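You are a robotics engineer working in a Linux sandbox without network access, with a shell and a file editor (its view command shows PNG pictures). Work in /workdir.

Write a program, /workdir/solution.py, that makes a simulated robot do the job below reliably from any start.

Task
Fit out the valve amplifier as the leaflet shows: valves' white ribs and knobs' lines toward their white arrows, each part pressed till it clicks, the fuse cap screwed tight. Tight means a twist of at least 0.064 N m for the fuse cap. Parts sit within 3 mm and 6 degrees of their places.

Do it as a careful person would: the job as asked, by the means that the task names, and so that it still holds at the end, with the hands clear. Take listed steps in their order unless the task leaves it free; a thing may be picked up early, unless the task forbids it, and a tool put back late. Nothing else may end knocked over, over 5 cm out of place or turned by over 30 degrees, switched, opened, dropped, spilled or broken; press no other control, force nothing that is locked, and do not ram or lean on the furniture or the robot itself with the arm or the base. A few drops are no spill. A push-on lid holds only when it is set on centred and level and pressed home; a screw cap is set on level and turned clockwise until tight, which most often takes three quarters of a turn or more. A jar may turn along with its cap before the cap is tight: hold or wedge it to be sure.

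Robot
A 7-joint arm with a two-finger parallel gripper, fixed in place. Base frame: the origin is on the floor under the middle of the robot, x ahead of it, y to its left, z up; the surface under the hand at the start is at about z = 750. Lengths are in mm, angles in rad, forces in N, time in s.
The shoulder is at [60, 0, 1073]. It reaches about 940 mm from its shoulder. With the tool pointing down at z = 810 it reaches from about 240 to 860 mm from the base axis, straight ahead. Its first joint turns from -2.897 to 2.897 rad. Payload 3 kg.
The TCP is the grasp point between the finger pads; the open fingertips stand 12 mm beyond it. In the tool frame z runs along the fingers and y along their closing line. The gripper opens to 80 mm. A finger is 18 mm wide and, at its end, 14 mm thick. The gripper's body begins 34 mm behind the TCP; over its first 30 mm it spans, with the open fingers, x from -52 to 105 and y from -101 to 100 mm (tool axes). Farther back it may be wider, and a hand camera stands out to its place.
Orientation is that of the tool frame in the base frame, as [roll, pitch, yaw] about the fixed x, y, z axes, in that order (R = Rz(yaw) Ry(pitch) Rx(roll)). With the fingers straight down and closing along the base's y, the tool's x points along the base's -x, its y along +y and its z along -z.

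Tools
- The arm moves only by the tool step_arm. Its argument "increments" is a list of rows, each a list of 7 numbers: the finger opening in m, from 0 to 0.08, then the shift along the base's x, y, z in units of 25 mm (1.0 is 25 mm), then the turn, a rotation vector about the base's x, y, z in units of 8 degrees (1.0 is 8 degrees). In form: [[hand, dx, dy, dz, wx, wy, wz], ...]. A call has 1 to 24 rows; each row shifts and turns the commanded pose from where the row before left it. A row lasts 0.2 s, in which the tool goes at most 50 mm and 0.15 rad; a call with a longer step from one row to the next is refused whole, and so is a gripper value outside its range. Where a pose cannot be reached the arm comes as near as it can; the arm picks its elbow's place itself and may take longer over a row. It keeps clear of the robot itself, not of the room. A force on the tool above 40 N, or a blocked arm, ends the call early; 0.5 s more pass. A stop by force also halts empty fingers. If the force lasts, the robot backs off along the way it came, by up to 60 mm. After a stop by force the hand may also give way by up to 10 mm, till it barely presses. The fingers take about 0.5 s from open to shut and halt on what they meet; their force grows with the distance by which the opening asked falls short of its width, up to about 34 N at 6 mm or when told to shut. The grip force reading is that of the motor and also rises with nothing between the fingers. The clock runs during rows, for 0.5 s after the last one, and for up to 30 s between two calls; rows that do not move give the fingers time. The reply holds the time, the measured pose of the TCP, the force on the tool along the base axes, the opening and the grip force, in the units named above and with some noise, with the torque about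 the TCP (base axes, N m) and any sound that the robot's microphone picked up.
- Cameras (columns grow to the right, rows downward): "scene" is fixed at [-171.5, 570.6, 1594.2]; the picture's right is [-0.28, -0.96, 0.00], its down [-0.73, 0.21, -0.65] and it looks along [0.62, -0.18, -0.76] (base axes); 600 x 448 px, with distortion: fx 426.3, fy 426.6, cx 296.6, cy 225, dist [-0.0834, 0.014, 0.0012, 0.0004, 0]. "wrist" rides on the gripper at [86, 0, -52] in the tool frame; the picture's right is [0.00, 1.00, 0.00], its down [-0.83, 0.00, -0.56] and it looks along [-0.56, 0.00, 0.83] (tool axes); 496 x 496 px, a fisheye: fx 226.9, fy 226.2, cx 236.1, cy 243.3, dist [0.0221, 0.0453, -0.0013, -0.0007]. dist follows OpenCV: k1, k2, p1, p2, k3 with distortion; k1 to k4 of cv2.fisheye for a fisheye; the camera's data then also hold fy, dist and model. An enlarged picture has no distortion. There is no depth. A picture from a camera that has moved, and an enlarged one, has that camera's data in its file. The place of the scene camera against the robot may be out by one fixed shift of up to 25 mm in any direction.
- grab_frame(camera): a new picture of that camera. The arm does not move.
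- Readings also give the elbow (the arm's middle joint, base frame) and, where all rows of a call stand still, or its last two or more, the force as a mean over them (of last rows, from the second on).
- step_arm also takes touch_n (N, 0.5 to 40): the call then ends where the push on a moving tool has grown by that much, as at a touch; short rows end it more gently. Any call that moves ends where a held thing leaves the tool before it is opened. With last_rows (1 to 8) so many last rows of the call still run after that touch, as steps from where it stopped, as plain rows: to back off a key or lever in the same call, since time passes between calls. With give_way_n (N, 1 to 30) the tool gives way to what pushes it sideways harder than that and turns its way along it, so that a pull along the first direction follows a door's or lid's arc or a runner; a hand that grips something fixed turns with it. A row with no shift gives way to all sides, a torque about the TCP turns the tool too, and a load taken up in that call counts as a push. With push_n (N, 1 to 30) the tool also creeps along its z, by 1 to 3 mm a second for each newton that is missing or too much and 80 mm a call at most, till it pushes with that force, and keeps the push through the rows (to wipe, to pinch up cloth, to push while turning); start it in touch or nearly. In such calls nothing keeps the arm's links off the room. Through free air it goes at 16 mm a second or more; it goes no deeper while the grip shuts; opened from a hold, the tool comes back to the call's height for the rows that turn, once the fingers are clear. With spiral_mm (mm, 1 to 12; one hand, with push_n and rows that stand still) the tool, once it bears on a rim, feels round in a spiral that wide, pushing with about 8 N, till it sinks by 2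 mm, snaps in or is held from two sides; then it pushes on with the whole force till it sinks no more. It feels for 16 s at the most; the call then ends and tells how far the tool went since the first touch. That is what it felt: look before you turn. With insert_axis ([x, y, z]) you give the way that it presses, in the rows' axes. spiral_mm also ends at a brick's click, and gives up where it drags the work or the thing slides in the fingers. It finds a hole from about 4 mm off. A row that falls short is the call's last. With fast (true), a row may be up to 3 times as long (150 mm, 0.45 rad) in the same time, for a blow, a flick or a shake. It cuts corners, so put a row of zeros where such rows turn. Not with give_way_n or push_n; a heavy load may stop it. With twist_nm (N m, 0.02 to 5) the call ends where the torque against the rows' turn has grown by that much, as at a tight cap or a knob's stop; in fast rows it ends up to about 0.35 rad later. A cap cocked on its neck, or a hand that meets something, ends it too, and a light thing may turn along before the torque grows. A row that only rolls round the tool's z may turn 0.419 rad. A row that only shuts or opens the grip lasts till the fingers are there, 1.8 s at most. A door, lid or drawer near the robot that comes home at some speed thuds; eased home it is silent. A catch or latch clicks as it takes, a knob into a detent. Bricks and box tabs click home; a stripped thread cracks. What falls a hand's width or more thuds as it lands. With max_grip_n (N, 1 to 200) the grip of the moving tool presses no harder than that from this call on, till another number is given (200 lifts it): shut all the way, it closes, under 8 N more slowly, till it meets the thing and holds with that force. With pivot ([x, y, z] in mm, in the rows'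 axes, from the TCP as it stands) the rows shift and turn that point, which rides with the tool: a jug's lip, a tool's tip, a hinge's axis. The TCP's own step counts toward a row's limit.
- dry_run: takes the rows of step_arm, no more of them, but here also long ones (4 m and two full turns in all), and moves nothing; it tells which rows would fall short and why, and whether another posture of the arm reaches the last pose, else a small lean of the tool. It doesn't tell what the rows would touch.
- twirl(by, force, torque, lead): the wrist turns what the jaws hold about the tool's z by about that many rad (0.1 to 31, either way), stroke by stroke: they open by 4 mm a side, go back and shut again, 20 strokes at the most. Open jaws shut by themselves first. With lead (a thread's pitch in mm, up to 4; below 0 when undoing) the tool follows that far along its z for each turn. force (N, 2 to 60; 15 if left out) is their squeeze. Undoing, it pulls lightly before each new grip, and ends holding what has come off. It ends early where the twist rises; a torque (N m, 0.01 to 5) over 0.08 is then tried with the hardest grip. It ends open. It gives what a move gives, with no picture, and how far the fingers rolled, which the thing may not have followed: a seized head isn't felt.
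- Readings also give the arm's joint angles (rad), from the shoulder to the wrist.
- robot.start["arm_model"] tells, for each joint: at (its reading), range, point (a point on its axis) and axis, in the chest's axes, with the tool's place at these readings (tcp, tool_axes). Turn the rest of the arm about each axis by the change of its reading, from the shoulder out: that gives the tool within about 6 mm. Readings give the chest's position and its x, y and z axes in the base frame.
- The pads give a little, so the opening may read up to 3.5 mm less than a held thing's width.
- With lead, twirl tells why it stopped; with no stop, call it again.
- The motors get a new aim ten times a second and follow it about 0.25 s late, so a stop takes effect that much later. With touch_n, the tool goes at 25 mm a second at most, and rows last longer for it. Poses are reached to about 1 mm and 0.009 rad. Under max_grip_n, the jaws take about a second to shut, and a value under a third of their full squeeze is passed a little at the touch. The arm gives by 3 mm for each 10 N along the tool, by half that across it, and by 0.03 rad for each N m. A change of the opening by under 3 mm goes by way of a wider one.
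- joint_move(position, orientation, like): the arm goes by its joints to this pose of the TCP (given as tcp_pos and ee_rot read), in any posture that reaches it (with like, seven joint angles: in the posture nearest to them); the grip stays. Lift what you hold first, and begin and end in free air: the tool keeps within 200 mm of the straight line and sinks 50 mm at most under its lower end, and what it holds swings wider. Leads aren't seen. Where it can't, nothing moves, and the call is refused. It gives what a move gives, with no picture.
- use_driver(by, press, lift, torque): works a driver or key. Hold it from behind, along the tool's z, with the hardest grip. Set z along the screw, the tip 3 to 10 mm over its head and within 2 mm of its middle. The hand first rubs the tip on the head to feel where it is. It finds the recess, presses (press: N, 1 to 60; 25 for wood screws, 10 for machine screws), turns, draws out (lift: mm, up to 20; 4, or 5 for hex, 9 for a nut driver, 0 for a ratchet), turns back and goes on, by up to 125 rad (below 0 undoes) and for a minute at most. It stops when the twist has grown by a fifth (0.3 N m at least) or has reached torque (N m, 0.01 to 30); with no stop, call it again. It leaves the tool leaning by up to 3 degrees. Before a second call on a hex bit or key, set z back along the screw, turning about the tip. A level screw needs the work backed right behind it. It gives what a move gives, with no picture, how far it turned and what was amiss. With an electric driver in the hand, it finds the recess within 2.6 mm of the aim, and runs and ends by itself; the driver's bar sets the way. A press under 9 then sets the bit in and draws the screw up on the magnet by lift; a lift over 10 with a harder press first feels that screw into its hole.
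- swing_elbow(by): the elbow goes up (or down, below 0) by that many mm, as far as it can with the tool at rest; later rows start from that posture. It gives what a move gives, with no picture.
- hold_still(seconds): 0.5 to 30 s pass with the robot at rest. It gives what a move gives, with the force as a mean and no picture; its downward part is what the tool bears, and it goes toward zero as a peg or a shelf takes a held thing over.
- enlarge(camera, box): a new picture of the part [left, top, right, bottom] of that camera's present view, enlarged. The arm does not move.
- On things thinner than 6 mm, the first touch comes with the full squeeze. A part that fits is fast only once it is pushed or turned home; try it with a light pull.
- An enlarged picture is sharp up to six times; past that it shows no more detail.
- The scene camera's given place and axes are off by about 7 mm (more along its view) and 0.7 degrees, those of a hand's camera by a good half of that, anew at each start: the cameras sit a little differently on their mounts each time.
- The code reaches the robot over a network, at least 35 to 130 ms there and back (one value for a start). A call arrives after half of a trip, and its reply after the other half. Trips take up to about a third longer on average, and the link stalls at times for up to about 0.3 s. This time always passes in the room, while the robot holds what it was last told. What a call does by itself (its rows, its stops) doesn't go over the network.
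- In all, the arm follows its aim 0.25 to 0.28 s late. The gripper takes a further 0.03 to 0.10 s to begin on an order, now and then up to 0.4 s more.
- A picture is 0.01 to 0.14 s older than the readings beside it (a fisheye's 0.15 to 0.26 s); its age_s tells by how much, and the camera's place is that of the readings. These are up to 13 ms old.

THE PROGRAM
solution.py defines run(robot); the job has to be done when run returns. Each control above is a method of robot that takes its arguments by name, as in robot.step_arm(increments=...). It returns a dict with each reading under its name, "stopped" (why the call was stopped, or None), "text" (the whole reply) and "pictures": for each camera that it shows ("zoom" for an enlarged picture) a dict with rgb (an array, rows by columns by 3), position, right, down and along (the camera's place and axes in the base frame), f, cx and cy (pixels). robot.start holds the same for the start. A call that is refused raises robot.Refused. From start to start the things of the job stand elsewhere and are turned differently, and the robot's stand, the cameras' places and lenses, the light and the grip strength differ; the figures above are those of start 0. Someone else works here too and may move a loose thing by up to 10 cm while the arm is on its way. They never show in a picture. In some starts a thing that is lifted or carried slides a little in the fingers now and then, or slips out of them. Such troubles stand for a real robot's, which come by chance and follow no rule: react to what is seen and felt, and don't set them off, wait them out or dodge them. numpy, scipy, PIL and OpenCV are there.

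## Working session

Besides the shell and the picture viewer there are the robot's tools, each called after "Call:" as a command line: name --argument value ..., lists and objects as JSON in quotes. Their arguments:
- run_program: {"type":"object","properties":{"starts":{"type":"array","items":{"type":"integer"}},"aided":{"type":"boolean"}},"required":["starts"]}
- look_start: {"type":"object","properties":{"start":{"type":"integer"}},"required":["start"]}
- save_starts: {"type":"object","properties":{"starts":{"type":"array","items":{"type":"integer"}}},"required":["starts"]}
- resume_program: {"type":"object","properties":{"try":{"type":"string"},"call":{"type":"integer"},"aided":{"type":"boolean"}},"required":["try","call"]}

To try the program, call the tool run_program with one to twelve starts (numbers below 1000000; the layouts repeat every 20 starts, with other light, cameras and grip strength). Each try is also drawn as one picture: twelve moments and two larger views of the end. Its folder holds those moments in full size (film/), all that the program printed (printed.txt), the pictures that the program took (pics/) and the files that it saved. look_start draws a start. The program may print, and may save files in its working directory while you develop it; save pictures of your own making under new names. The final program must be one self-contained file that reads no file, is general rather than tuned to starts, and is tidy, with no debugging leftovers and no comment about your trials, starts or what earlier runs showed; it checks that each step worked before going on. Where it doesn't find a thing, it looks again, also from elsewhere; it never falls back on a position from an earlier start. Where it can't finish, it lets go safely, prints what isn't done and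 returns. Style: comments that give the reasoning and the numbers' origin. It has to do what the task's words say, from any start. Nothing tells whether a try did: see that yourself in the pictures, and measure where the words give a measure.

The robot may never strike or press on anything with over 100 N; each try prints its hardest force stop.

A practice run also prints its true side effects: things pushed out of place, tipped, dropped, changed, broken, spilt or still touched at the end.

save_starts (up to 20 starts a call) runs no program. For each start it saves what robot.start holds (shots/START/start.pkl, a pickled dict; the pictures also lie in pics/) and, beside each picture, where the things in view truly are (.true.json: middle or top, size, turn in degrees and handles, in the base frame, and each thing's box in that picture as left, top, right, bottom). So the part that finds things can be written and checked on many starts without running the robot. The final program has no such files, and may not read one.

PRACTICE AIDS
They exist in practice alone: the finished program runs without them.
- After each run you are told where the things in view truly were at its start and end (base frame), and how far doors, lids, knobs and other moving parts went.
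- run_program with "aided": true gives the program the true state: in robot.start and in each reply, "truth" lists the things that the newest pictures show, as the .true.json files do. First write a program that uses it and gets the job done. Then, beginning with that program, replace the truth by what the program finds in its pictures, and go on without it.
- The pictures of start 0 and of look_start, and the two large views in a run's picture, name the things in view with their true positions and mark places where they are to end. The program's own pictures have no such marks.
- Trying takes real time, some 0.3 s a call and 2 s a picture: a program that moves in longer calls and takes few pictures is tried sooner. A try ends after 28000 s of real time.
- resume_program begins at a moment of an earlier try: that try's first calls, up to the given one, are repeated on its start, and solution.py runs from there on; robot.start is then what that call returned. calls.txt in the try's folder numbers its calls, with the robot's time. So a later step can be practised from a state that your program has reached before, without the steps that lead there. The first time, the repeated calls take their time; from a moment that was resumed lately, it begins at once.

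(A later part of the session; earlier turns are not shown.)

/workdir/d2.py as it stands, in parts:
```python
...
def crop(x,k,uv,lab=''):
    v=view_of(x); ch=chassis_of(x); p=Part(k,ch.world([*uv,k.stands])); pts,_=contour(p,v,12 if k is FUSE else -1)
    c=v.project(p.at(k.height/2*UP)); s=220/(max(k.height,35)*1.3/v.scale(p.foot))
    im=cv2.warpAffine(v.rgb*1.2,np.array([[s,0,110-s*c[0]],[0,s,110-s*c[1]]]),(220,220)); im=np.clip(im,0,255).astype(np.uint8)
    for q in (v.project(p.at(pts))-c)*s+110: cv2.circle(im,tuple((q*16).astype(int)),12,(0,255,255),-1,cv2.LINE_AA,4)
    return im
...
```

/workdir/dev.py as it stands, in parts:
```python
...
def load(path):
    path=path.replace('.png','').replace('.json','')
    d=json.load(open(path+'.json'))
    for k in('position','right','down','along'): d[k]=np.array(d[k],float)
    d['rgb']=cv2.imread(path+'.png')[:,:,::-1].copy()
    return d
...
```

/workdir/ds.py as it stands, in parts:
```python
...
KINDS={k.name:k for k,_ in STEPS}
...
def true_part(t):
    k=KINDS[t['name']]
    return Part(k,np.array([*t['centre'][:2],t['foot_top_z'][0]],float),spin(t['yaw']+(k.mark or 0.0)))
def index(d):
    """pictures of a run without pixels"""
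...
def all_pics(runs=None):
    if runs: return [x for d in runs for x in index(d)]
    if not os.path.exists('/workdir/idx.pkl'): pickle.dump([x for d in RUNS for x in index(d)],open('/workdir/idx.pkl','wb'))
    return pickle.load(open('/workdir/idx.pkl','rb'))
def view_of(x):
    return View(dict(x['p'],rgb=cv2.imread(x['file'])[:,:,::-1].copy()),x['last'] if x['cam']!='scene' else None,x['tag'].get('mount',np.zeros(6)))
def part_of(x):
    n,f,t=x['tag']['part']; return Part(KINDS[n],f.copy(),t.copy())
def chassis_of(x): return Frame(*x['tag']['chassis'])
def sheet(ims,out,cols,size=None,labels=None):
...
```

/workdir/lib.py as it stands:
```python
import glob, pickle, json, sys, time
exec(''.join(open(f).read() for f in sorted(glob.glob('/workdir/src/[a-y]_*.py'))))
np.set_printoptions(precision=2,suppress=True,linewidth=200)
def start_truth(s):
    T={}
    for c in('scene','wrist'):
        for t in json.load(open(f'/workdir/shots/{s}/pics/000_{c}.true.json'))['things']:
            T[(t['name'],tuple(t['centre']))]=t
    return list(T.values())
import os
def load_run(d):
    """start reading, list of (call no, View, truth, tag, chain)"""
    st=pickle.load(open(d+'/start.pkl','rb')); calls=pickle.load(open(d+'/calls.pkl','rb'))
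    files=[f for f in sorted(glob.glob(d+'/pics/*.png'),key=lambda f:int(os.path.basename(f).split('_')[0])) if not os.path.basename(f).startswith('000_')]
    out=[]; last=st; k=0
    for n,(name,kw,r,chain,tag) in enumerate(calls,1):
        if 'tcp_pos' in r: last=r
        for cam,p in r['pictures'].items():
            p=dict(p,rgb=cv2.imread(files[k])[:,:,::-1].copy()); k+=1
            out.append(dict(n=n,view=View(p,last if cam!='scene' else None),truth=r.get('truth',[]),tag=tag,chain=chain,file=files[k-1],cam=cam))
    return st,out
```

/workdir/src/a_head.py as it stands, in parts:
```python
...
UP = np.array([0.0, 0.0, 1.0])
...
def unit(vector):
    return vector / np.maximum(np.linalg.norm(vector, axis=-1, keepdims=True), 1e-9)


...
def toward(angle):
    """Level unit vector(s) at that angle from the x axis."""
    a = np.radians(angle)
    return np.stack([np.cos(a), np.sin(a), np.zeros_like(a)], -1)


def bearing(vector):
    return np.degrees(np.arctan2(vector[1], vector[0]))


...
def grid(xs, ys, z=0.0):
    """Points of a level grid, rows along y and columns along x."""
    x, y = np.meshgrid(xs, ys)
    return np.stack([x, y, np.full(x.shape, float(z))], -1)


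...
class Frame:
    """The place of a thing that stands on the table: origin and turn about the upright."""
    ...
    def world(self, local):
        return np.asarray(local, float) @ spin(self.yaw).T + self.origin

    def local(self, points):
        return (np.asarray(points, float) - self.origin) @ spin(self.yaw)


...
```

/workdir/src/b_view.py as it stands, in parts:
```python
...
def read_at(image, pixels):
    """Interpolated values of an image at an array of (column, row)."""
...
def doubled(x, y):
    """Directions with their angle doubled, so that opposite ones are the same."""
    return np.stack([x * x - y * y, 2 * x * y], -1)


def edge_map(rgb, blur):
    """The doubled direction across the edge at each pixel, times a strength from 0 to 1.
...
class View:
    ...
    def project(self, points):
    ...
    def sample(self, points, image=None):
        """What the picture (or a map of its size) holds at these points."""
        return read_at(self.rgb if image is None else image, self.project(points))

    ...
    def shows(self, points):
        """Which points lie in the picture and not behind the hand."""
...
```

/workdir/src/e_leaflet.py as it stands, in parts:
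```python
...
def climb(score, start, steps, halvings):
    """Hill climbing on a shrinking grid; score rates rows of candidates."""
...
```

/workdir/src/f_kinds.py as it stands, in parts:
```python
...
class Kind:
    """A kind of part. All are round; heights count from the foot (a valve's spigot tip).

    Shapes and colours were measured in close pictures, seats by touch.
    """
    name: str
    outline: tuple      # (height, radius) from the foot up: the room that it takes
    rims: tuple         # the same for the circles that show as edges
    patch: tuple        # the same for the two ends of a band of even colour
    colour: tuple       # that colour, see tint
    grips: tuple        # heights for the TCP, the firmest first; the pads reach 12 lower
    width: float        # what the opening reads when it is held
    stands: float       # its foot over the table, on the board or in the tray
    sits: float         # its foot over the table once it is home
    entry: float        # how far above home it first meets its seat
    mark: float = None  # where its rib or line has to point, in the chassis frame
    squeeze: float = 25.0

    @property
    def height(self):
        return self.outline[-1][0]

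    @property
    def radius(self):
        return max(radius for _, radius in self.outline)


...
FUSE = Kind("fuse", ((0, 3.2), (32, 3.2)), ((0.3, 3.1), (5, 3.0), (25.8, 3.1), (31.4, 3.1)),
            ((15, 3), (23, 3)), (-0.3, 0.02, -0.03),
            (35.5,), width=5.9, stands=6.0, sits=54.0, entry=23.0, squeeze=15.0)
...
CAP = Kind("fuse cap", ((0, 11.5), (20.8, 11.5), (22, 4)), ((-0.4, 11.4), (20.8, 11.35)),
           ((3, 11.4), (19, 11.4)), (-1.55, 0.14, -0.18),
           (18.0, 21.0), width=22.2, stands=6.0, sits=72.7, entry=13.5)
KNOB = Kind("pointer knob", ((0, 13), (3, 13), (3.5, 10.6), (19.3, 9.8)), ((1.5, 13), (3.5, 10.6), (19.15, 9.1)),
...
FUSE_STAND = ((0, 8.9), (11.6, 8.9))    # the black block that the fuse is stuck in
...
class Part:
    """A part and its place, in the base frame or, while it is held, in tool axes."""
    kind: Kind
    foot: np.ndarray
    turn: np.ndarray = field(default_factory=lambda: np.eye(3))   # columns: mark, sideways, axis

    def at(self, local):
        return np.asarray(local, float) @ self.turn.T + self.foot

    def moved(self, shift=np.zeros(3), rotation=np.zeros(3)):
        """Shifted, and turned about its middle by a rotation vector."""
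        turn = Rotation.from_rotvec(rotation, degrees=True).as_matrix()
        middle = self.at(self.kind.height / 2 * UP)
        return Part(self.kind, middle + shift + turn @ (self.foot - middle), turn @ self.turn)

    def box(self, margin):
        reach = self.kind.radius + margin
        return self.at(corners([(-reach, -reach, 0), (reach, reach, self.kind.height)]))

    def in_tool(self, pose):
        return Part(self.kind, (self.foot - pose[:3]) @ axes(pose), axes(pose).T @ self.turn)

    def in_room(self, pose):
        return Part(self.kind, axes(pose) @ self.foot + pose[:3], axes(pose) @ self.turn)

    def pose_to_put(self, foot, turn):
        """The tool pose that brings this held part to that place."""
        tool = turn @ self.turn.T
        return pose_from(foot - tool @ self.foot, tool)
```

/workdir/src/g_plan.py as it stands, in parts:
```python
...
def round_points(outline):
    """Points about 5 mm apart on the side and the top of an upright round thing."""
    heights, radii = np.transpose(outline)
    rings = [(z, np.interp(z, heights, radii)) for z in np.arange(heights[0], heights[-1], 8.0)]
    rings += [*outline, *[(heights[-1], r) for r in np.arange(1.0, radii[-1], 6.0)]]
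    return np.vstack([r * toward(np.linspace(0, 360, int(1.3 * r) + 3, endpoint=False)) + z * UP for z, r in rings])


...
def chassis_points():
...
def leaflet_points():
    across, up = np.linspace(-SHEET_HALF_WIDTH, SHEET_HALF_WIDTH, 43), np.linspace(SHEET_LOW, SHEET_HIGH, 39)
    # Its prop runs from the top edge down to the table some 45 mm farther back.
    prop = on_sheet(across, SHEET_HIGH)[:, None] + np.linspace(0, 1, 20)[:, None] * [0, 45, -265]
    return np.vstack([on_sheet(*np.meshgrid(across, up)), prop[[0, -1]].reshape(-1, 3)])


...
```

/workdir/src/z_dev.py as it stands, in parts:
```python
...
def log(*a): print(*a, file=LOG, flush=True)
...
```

View /tmp/m.png

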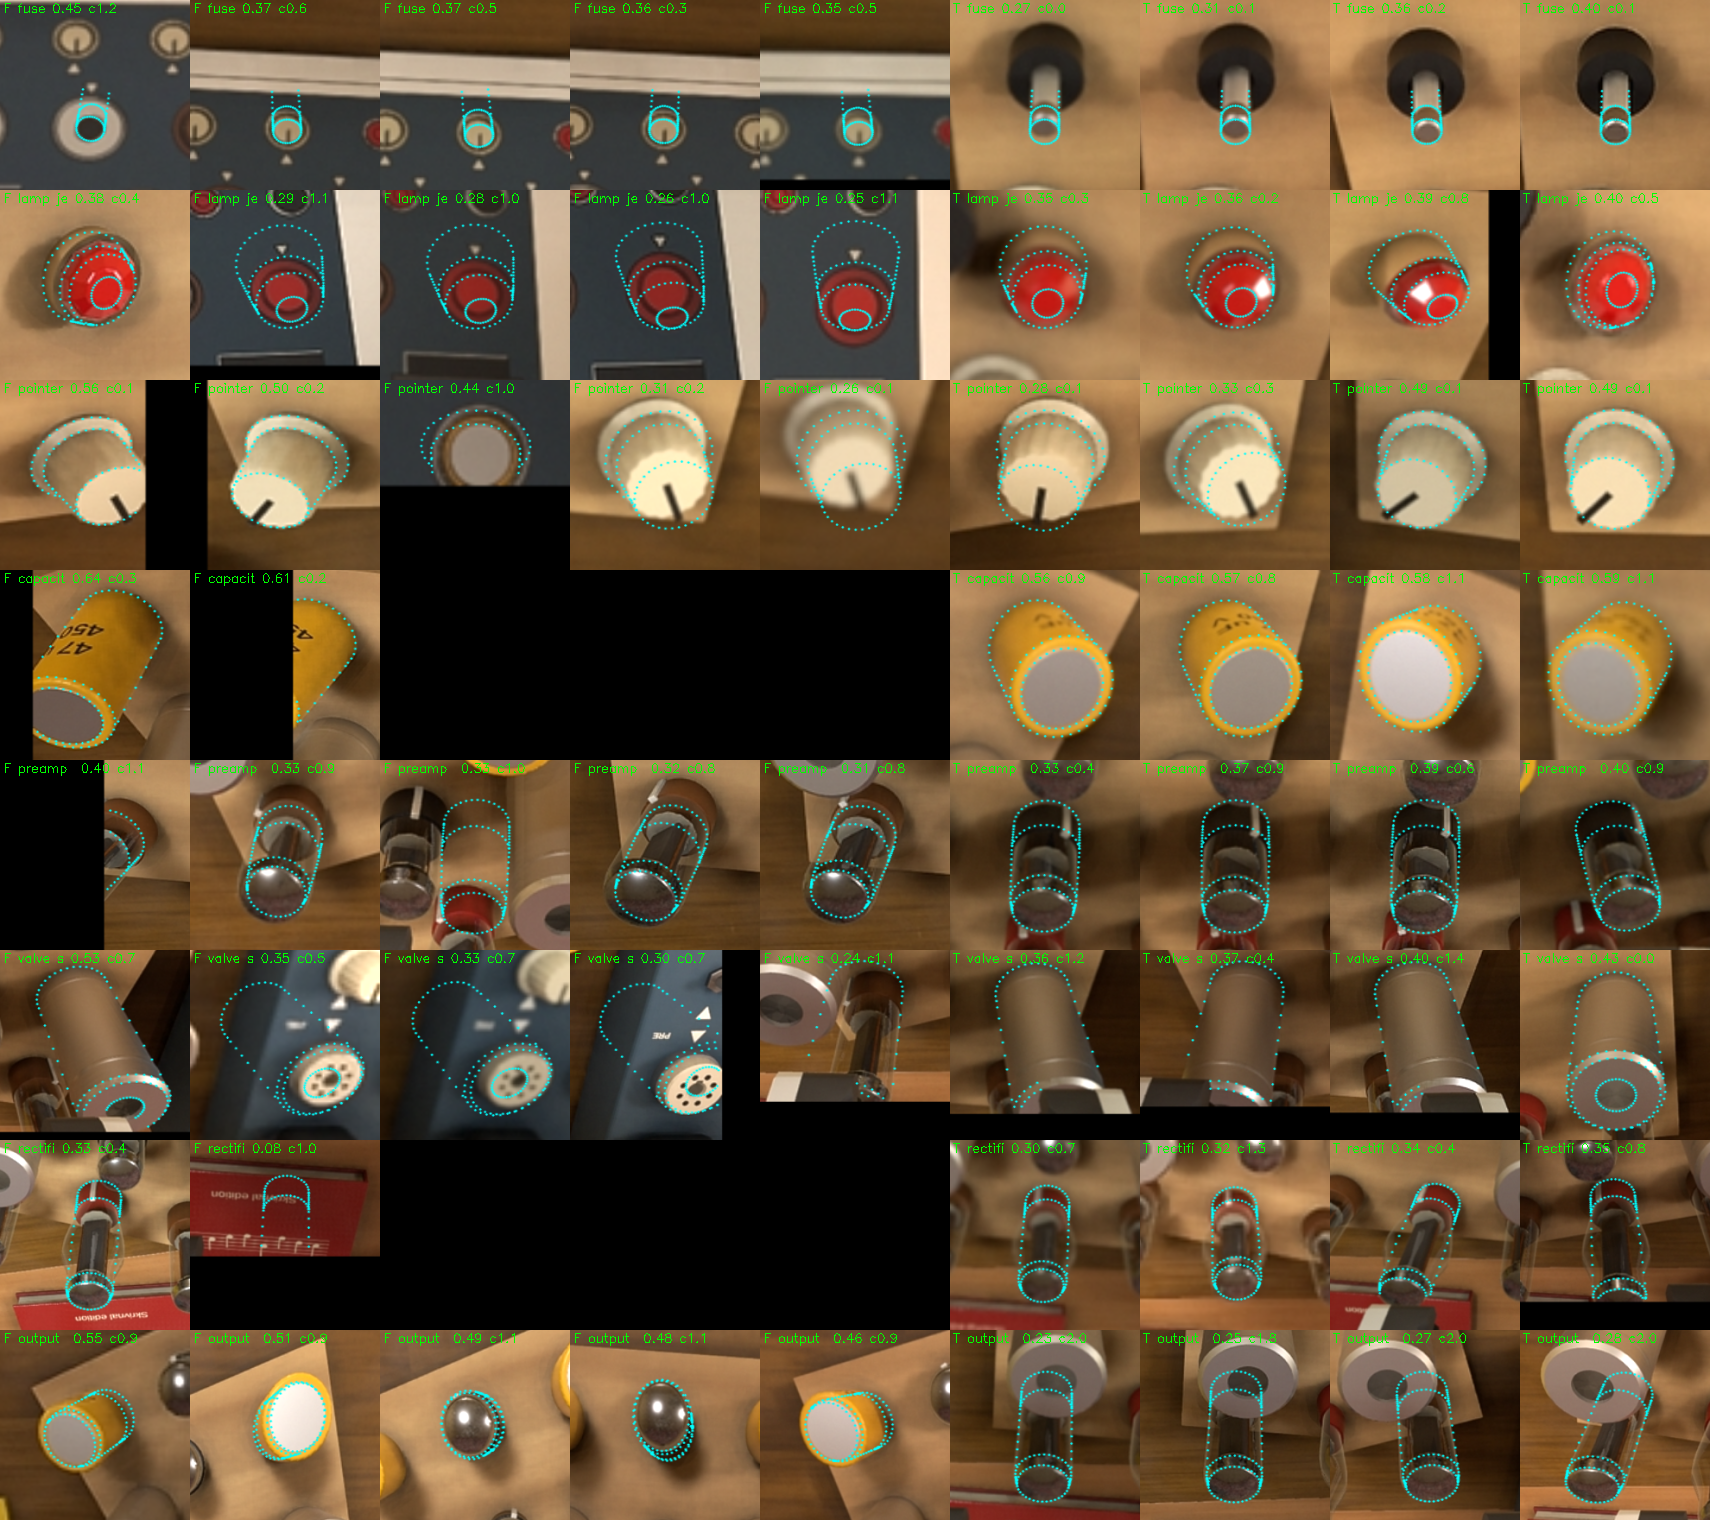

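```bash
cd /workdir && cat > src/h_sight.py <<'E'


# ---------------------------------------------------------------- seeing parts

LEVEL = np.eye(6)[:2]    # the freedoms of a standing part: shifts along x and y


def in_sight(part, view, points):
    """Which of these points (in the part's frame) neither the part itself nor the hand hides."""
    rims = np.array(part.kind.rims, float)
    rays = (view.centre - part.foot) @ part.turn - points
    rises = np.geomspace(0.3, np.ptp(rims[:, 0]), 24)[:, None]
    x, y, z = np.moveaxis(points[:, None] + rises * (rays / rays[:, 2:])[:, None], -1, 0)
    return ~(np.hypot(x, y) < np.interp(z, *rims.T, 0, 0) - 0.15).any(1) & view.shows(part.at(points))


def contour(part, view):
    """Points (in the part's frame) and tangents of those of its rims and side lines that show."""
    eye = (view.centre - part.foot) @ part.turn
    rims = np.array(part.kind.rims, float)
    angles = bearing(eye) + np.arange(0, 360, 10.0)
    points = [radius * toward(angles) + height * UP for height, radius in rims]
    tangents = [toward(angles + 90)] * len(rims)
    for (low, wide), (high, narrow) in zip(rims, rims[1:]):
        # Rays graze a cone at this angle to either side of the direction toward the eye.
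        cosine = (wide + (eye[2] - low) * (narrow - wide) / (high - low)) / (np.hypot(*eye[:2]) + 1e-9)
        if high - low > 2.5 and abs(cosine) < 0.8:
            shares = np.linspace(0.1, 0.9, int(np.clip(12 * (high - low) / (wide + narrow), 4, 16)))[:, None]
            for side in toward(bearing(eye) + np.degrees(np.arccos(cosine)) * np.array([-1, 1])):
                start, end = wide * side + low * UP, narrow * side + high * UP
                points.append(start + shares * (end - start))
                tangents.append(np.tile(unit(end - start), (len(shares), 1)))
    points, tangents = np.vstack(points), np.vstack(tangents)
    seen = in_sight(part, view, points) & (points[:, 2] >= part.sunk)
    return points[seen], tangents[seen]


def fit_part(view, part, freedoms=LEVEL, reach=4):
    """Move the part's model until its contour lies on the picture's edges. Returns score and part.

    Each freedom is a row of shift and rotation vector; up to reach times each is searched.
    The score is 0.35 to 0.7 for a true match and near 0 for clutter.
    """
    value, scale = 0.0, view.scale(part.middle)
    for blur in (0.7, 0.35, 0.15):
        points, tangents = contour(part, view)
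        if len(points) < 30:
            return 0.0, part
        pixels = view.project(part.at(points))
        across = -doubled(*unit(view.project(part.at(points + 0.1 * tangents)) - pixels).T)
        slopes = np.array([view.project(part.moved(*np.split(row, 2)).at(points)) - pixels for row in freedoms])
        edges = view.edges(blur / scale)

        def score(rows):
            return (read_at(edges, pixels + np.tensordot(rows, slopes, 1)) * across).sum(-1).mean(-1)

        starts = np.array(list(product(np.linspace(-reach, reach, 3 * reach + 1), repeat=len(freedoms))))
        best, value = climb(score, starts[score(starts).argmax()], [blur / 2] * len(freedoms), 2)
        part, reach = part.moved(*np.split(best @ freedoms, 2)), 0
    return value, part


def tint(rgb, white):
    """Lightness, redness and blueness as logarithms against white, which cancels the light."""
    red, green, blue = np.log((rgb + 10) / (white + 10))
    return np.array([green, red - green, blue - green])


def colour_miss(view, part, white):
    """How far the part's colour is off, in units of what shade and reflections can change."""
    kind = part.kind
    angles = bearing((view.centre - part.foot) @ part.turn) + np.linspace(-50, 50, 9)
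    points = np.vstack([radius * toward(angles) + height * UP for height, radius in np.linspace(*kind.patch, 4)])
    points = points[in_sight(part, view, points)]
    if len(points) < 12:
        return np.inf
    seen = tint(np.median(view.sample(part.at(points)), 0), white)
    return np.abs((seen - kind.colour) / ([0.5, 0.12, 0.15] + np.abs(kind.colour) * [0, 0.2, 0.25])).max()


def rim_peaks(view, kind, spot, half):
    """Likely places for the kind's foot around spot, from circles in top views at its rims' heights."""
    pitch = 0.8
    span = np.arange(-half, half, pitch)
    ring = grid(*[np.arange(-26, 27) * pitch] * 2)
    total = 0.0
    for height, radius in kind.rims:
        edges = edge_map(view.sample(spot + grid(span, span, height)), 1.0)
        weight = np.exp(-(np.linalg.norm(ring, axis=-1) - radius) ** 2)
        kernel = doubled(*np.moveaxis(unit(ring), -1, 0)[:2]) * (weight / weight.sum())[..., None]
        total = total + sum(cv2.filter2D(edges[..., k], -1, kernel[..., k]) for k in (0, 1)) / len(kind.rims)
    rows, columns = np.nonzero((total == ndimage.maximum_filter(total, 11)) & (total > 0.1))
    return (spot + grid(span, span)[rows, columns])[np.argsort(-total[rows, columns])[:25]]


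def off_sight_line(view, point, others):
    """How far the others lie from the line of sight to point."""
    return np.linalg.norm(np.cross(others - view.centre, unit(point - view.centre)), axis=-1)


def find_parts(view, kinds, spot, half, white, fixed):
    """The upright parts of these kinds within half of a spot on the table, the surest first.

    fixed holds points of the chassis and the leaflet, whose fittings and drawings look like parts.
    """
    rated = []
    for kind in kinds:
        # All but the valves, which need their holes, can also stand on the bare table.
        for level in (kind.stands, 0.0)[:1 if kind.mark == -90 else 2]:
            for foot in rim_peaks(view, kind, spot + level * UP, half):
                part = Part(kind, foot, sunk=FUSE_STAND[-1][0] if kind is FUSE else -1.0)
                if colour_miss(view, part, white) > 3 or off_sight_line(view, part.top, fixed).min() < 8:
                    continue
                score, part = fit_part(view, part)
                miss = colour_miss(view, part, white)
                if miss < 1.4 and view.shows(np.array([part.foot, part.top])).all():
                    rated.append((score - 0.1 * miss - (0 if level else 0.06), part))
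    parts = []
    for rate, part in sorted(rated, key=lambda found: -found[0]):
        # Two readings of one thing share its place or the line of sight to its top.
        if rate > THR and not any(part.overlaps(other) or off_sight_line(view, part.top, other.top) < other.kind.radius
                                   for other in parts):
            part.rate = rate
            parts.append(part)
    return parts
THR=0.15
E
python3 - <<'E'
p='src/f_kinds.py'; s=open(p).read()
s=s.replace('''   # columns: mark, sideways, axis

''','''   # columns: mark, sideways, axis
    sunk: float = -1.0    # up to this height it is hidden in a stand or a seat

    @property
    def middle(self):
        return self.at(self.kind.height / 2 * UP)

    @property
    def top(self):
        return self.at(self.kind.height * UP)

    def overlaps(self, other):
        return np.linalg.norm((self.foot - other.foot)[:2]) < self.kind.radius + other.kind.radius - 3

''')
s=s.replace('''        middle = self.at(self.kind.height / 2 * UP)
        return Part(self.kind, middle + shift + turn @ (self.foot - middle), turn @ self.turn)''','''        return Part(self.kind, self.middle + shift + turn @ (self.foot - self.middle), turn @ self.turn, self.sunk)''')
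open(p,'w').write(s)
E
cat > d1.py <<'E'
from ds import *
P=all_pics(); white=pickle.load(open('white.pkl','rb'))
def fixed_of(x):
    ch=chassis_of(x); fit=[true_part(t) for t in x['truth'] if t['name'] in KINDS and t['foot_top_z'][0]>795]
    return np.vstack([ch.world(chassis_points()),Frame(*x['tag']['leaflet']).world(leaflet_points()),*[p.at(round_points(p.kind.outline)) for p in fit]])
if __name__=='__main__':
  for what,every in zip(sys.argv[1::2],sys.argv[2::2]):
    xs=[x for x in P if x['what']==what][::int(every)]
    R=[]; t0=time.time()
    for x in xs:
        v=view_of(x); ch=chassis_of(x)
        T=[true_part(t) for t in x['truth'] if t['name'] in KINDS and t['foot_top_z'][0]<780]
        spot={'tray':ch.world([310,-35,0]),'board':ch.world([-290,-110,0])}.get(what); half=150
        if spot is None: spot=np.r_[part_of(x).foot[:2],ch.origin[2]]; half=110 if what.startswith('loc') else 70
        got=set()
        for p in find_parts(v,KINDS.values(),spot,half,white[x['run']],fixed_of(x)):
            d=[(np.linalg.norm(t.foot-p.foot),i) for i,t in enumerate(T) if t.kind is p.kind]; ok=bool(d and min(d)[0]<3.5)
            if ok: got.add(min(d)[1])
            if p.kind is CAP and not d and p.rate>0.45 and p.foot[2]>753: ok=True
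            R.append((p.kind.name,ok,p.foot[2]-ch.origin[2],p.rate,0,0,x['run'],x['n'],ch.local(p.foot)[:2]))
        for i,t in enumerate(T):
            if i not in got and v.shows(t.box(0)).all() and np.abs(t.foot-spot)[:2].max()<half-10: R.append((t.kind.name,'miss',t.kind.stands,0,0,0,x['run'],x['n'],ch.local(t.foot)[:2]))
    print(what,len(xs),'pictures',round((time.time()-t0)/len(xs),1),'s each')
    pickle.dump(R,open(f'/tmp/d_{what}.pkl','wb'))
    for name in KINDS:
        t=np.array([r[3] for r in R if r[0]==name and r[1] is True]); f=sorted([(round(float(r[3]),2),int(r[2])) for r in R if r[0]==name and r[1] is False])[::-1]; m=sum(r[0]==name and r[1]=='miss' for r in R)
        if len(t) or f or m: print(f'  {name:16s} true {len(t)} miss {m}',np.percentile(t,[0,10,50]) if len(t) else '','false',len(f),f[:6])
E
(python3 d1.py tray 1 board 1 pre_wide 5 > /tmp/a.txt 2>&1 & python3 d1.py loc 2 > /tmp/b.txt 2>&1; wait); cat /tmp/a.txt /tmp/b.txt
```

```text
tray 22 pictures 3.8 s each
  fuse             true 0 miss 0  false 104 [(0.65, 6), (0.63, 6), (0.63, 6), (0.63, 6), (0.63, 6), (0.63, 6)]
  fuse cap         true 0 miss 0  false 35 [(0.44, 6), (0.34, 6), (0.32, 6), (0.3, 6), (0.28, 6), (0.28, 6)]
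  pointer knob     true 0 miss 0  false 2 [(0.19, 6), (0.16, 6)]
  capacitor        true 39 miss 2 [0.45 0.47 0.5 ] false 0 []
  preamp valve     true 16 miss 28 [0.33 0.39 0.43] false 9 [(0.3, 6), (0.27, 6), (0.23, 6), (0.23, 6), (0.22, 6), (0.22, 6)]
  valve shield     true 44 miss 0 [0.38 0.42 0.48] false 2 [(0.25, 0), (0.22, 20)]
  rectifier valve  true 20 miss 2 [0.26 0.27 0.32] false 0 []
  output valve     true 33 miss 10 [0.17 0.27 0.36] false 2 [(0.4, 6), (0.16, 6)]
board 22 pictures 2.8 s each
  fuse             true 17 miss 0 [0.46 0.55 0.6 ] false 1 [(0.18, 6)]
  lamp jewel       true 19 miss 0 [0.3  0.31 0.36] false 0 []
  fuse cap         true 17 miss 0 [0.47 0.51 0.55] false 0 []
  pointer knob     true 78 miss 0 [0.45 0.47 0.49] false 0 []
  output valve     true 0 miss 0  false 1 [(0.16, 6)]
pre_wide 43 pictures 1.4 s each
  fuse             true 5 miss 0 [0.34 0.35 0.36] false 23 [(0.37, 6), (0.37, 6), (0.32, 6), (0.31, 6), (0.3, 6), (0.28, 6)]
  lamp jewel       true 2 miss 0 [0.29 0.29 0.32] false 0 []
  fuse cap         true 10 miss 0 [0.58 0.58 0.6 ] false 39 [(0.29, 6), (0.29, 6), (0.28, 6), (0.27, 6), (0.27, 6), (0.27, 6)]
  pointer knob     true 23 miss 2 [0.31 0.39 0.44] false 0 []
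  capacitor        true 3 miss 0 [0.53 0.54 0.56] false 0 []
  preamp valve     true 9 miss 1 [0.26 0.27 0.38] false 3 [(0.19, 6), (0.19, 6), (0.18, 6)]
  valve shield     true 12 miss 0 [0.29 0.29 0.49] false 0 []
  rectifier valve  true 0 miss 1  false 0 []
  output valve     true 8 miss 3 [0.25 0.28 0.31] false 2 [(0.23, 6), (0.17, 6)]
loc 74 pictures 2.7 s each
  fuse             true 6 miss 0 [0.39 0.4  0.42] false 55 [(0.3, 6), (0.27, 6), (0.26, 6), (0.26, 6), (0.26, 6), (0.26, 6)]
  lamp jewel       true 12 miss 0 [0.35 0.38 0.4 ] false 0 []
  fuse cap         true 16 miss 0 [0.47 0.63 0.66] false 81 [(0.44, 6), (0.44, 6), (0.43, 6), (0.4, 6), (0.4, 6), (0.39, 6)]
  pointer knob     true 94 miss 0 [0.47 0.49 0.52] false 0 []
  capacitor        true 13 miss 0 [0.55 0.56 0.58] false 0 []
  preamp valve     true 35 miss 0 [0.28 0.32 0.42] false 11 [(0.26, 6), (0.24, 6), (0.22, 6), (0.21, 6), (0.21, 6), (0.19, 6)]
  valve shield     true 31 miss 0 [0.35 0.38 0.48] false 0 []
  rectifier valve  true 9 miss 0 [0.3  0.3  0.35] false 0 []
  output valve     true 18 miss 8 [0.35 0.36 0.39] false 14 [(0.26, 6), (0.21, 6), (0.19, 6), (0.19, 6), (0.18, 6), (0.18, 6)]
```

```bash
cd /workdir && python3 - <<'E'
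p='src/h_sight.py'; s=open(p).read()
i=s.index('    rated = []\n')
s=s[:i]+'''    rated = []
    for kind in kinds:
        for level in kind.levels:
            for foot in rim_peaks(view, kind, spot + level * UP, half):
                part = Part(kind, foot, sunk=FUSE_STAND[-1][0] if kind is FUSE else -1.0)
                if colour_miss(view, part, white) < 3 and off_sight_line(view, part.top, fixed).min() > 8:
                    rate, part = match(view, part, white)
                    rated.append((rate - (0 if level else 0.06), part))
    parts = []
    # Tall parts come first: a glint on a valve passes for the fuse, and its dark top for the cap.
    for rate, part in sorted(rated, key=lambda found: (found[1].kind.height < 40, -found[0])):
        # Two readings of one thing share its place or the line of sight to its top.
        twice = any(part.overlaps(other) or off_sight_line(view, part.top, other.top) < other.kind.radius
                    for other in parts)
        if rate > part.kind.sure and not twice and view.shows(np.array([part.foot, part.top])).all():
            part.rate = rate
            parts.append(part)
    return parts
'''
s=s.replace('''def rim_peaks(''','''def match(view, part, white, reach=4):
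    """Fit a standing part, and rate it by both its edges and its colour."""
    score, part = fit_part(view, part, reach=reach)
    miss = colour_miss(view, part, white)
    return (score - 0.1 * miss if miss < 1.6 else 0.0), part


def rim_peaks(''')
open(p,'w').write(s)
p='src/f_kinds.py'; s=open(p).read()
s=s.replace('''    squeeze: float = 25.0

''','''    squeeze: float = 25.0
    sure: float = 0.26  # the least rating that counts as seen, see match

    @property
    def levels(self):
        """Where its foot may be: all but the valves, which need their holes, can stand on the table too."""
        return (self.stands, 0.0) if self.outline[0][1] > self.radius / 2 else (self.stands,)

''')
s=s.replace("sits=72.7, entry=13.5)","sits=72.7, entry=13.5, sure=0.42)")
open(p,'w').write(s)
s=open('d1.py').read()
s=s.replace("find_parts(v,KINDS.values(),","find_parts(v,[k for k in KINDS.values() if what in('tray','board') or (k.height<40)==(ch.local(spot)[0]<0)],")
open('d1.py','w').write(s)
E
(python3 d1.py tray 1 board 1 pre_wide 2 > /tmp/a.txt 2>&1 & python3 d1.py loc 1 > /tmp/b.txt 2>&1; wait); cat /tmp/a.txt /tmp/b.txt; python3 - <<'E'
import sys; sys.argv=['']
from d2 import *
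R=[r for w in('tray','board','loc','pre_wide') for r in pickle.load(open(f'/tmp/d_{w}.pkl','rb'))]
F=[r for r in R if r[1] is False and r[0]!='fuse'][:20]; M=[r for r in pickle.load(open('/tmp/d_tray.pkl','rb')) if r[1]=='miss'][::2][:20]
sheet([crop(P[r[6],r[7]],KINDS[r[0]],r[8]) for r in F+M],'/tmp/m.png',10,180,[f'{r[1]} {r[0][:7]} {r[3]:.2f}' for r in F+M])
E
```

```text
tray 22 pictures 3.7 s each
  fuse             true 0 miss 0  false 10 [(0.59, 6), (0.42, 6), (0.37, 6), (0.34, 6), (0.32, 6), (0.29, 6)]
  fuse cap         true 0 miss 0  false 1 [(0.44, 6)]
  capacitor        true 39 miss 2 [0.45 0.47 0.5 ] false 0 []
  preamp valve     true 43 miss 1 [0.29 0.35 0.41] false 3 [(0.3, 6), (0.27, 6), (0.26, 6)]
  valve shield     true 44 miss 0 [0.38 0.42 0.48] false 0 []
  rectifier valve  true 19 miss 2 [0.27 0.28 0.33] false 0 []
  output valve     true 32 miss 11 [0.26 0.28 0.36] false 2 [(0.4, 6), (0.4, 6)]
board 22 pictures 2.9 s each
  fuse             true 17 miss 0 [0.46 0.55 0.6 ] false 1 [(0.29, 6)]
  lamp jewel       true 19 miss 0 [0.3  0.31 0.36] false 0 []
  fuse cap         true 19 miss 0 [0.47 0.52 0.54] false 0 []
  pointer knob     true 78 miss 0 [0.45 0.47 0.49] false 0 []
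pre_wide 107 pictures 0.9 s each
  fuse             true 5 miss 3 [0.27 0.29 0.34] false 3 [(0.39, 0), (0.33, 0), (0.28, 6)]
  lamp jewel       true 7 miss 1 [0.29 0.29 0.32] false 0 []
  fuse cap         true 22 miss 0 [0.54 0.57 0.59] false 0 []
  pointer knob     true 57 miss 6 [0.27 0.36 0.45] false 1 [(0.28, 0)]
  capacitor        true 15 miss 0 [0.38 0.52 0.56] false 0 []
  preamp valve     true 23 miss 5 [0.27 0.27 0.38] false 0 []
  valve shield     true 31 miss 0 [0.29 0.3  0.45] false 0 []
  rectifier valve  true 8 miss 0 [0.28 0.3  0.32] false 0 []
  output valve     true 22 miss 11 [0.27 0.28 0.33] false 0 []
loc 147 pictures 1.5 s each
  fuse             true 12 miss 0 [0.36 0.36 0.41] false 0 []
  lamp jewel       true 22 miss 0 [0.35 0.36 0.4 ] false 0 []
  fuse cap         true 31 miss 0 [0.62 0.64 0.67] false 0 []
  pointer knob     true 189 miss 0 [0.47 0.49 0.52] false 0 []
  capacitor        true 23 miss 0 [0.55 0.56 0.58] false 0 []
  preamp valve     true 66 miss 0 [0.27 0.31 0.42] false 2 [(0.26, 6), (0.26, 6)]
  valve shield     true 61 miss 0 [0.35 0.38 0.49] false 0 []
  rectifier valve  true 16 miss 0 [0.3  0.3  0.35] false 0 []
  output valve     true 32 miss 18 [0.31 0.35 0.39] false 0 []Traceback (most recent call last):
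  File "<stdin>", line 5, in <module>
  File "/workdir/d2.py", line 4, in crop
    v=view_of(x); ch=chassis_of(x); p=Part(k,ch.world([*uv,k.stands])); pts,_=contour(p,v,12 if k is FUSE else -1)
                                                                              ~~~~~~~^^^^^^^^^^^^^^^^^^^^^^^^^^^^^
TypeError: contour() takes 2 positional arguments but 3 were given
```

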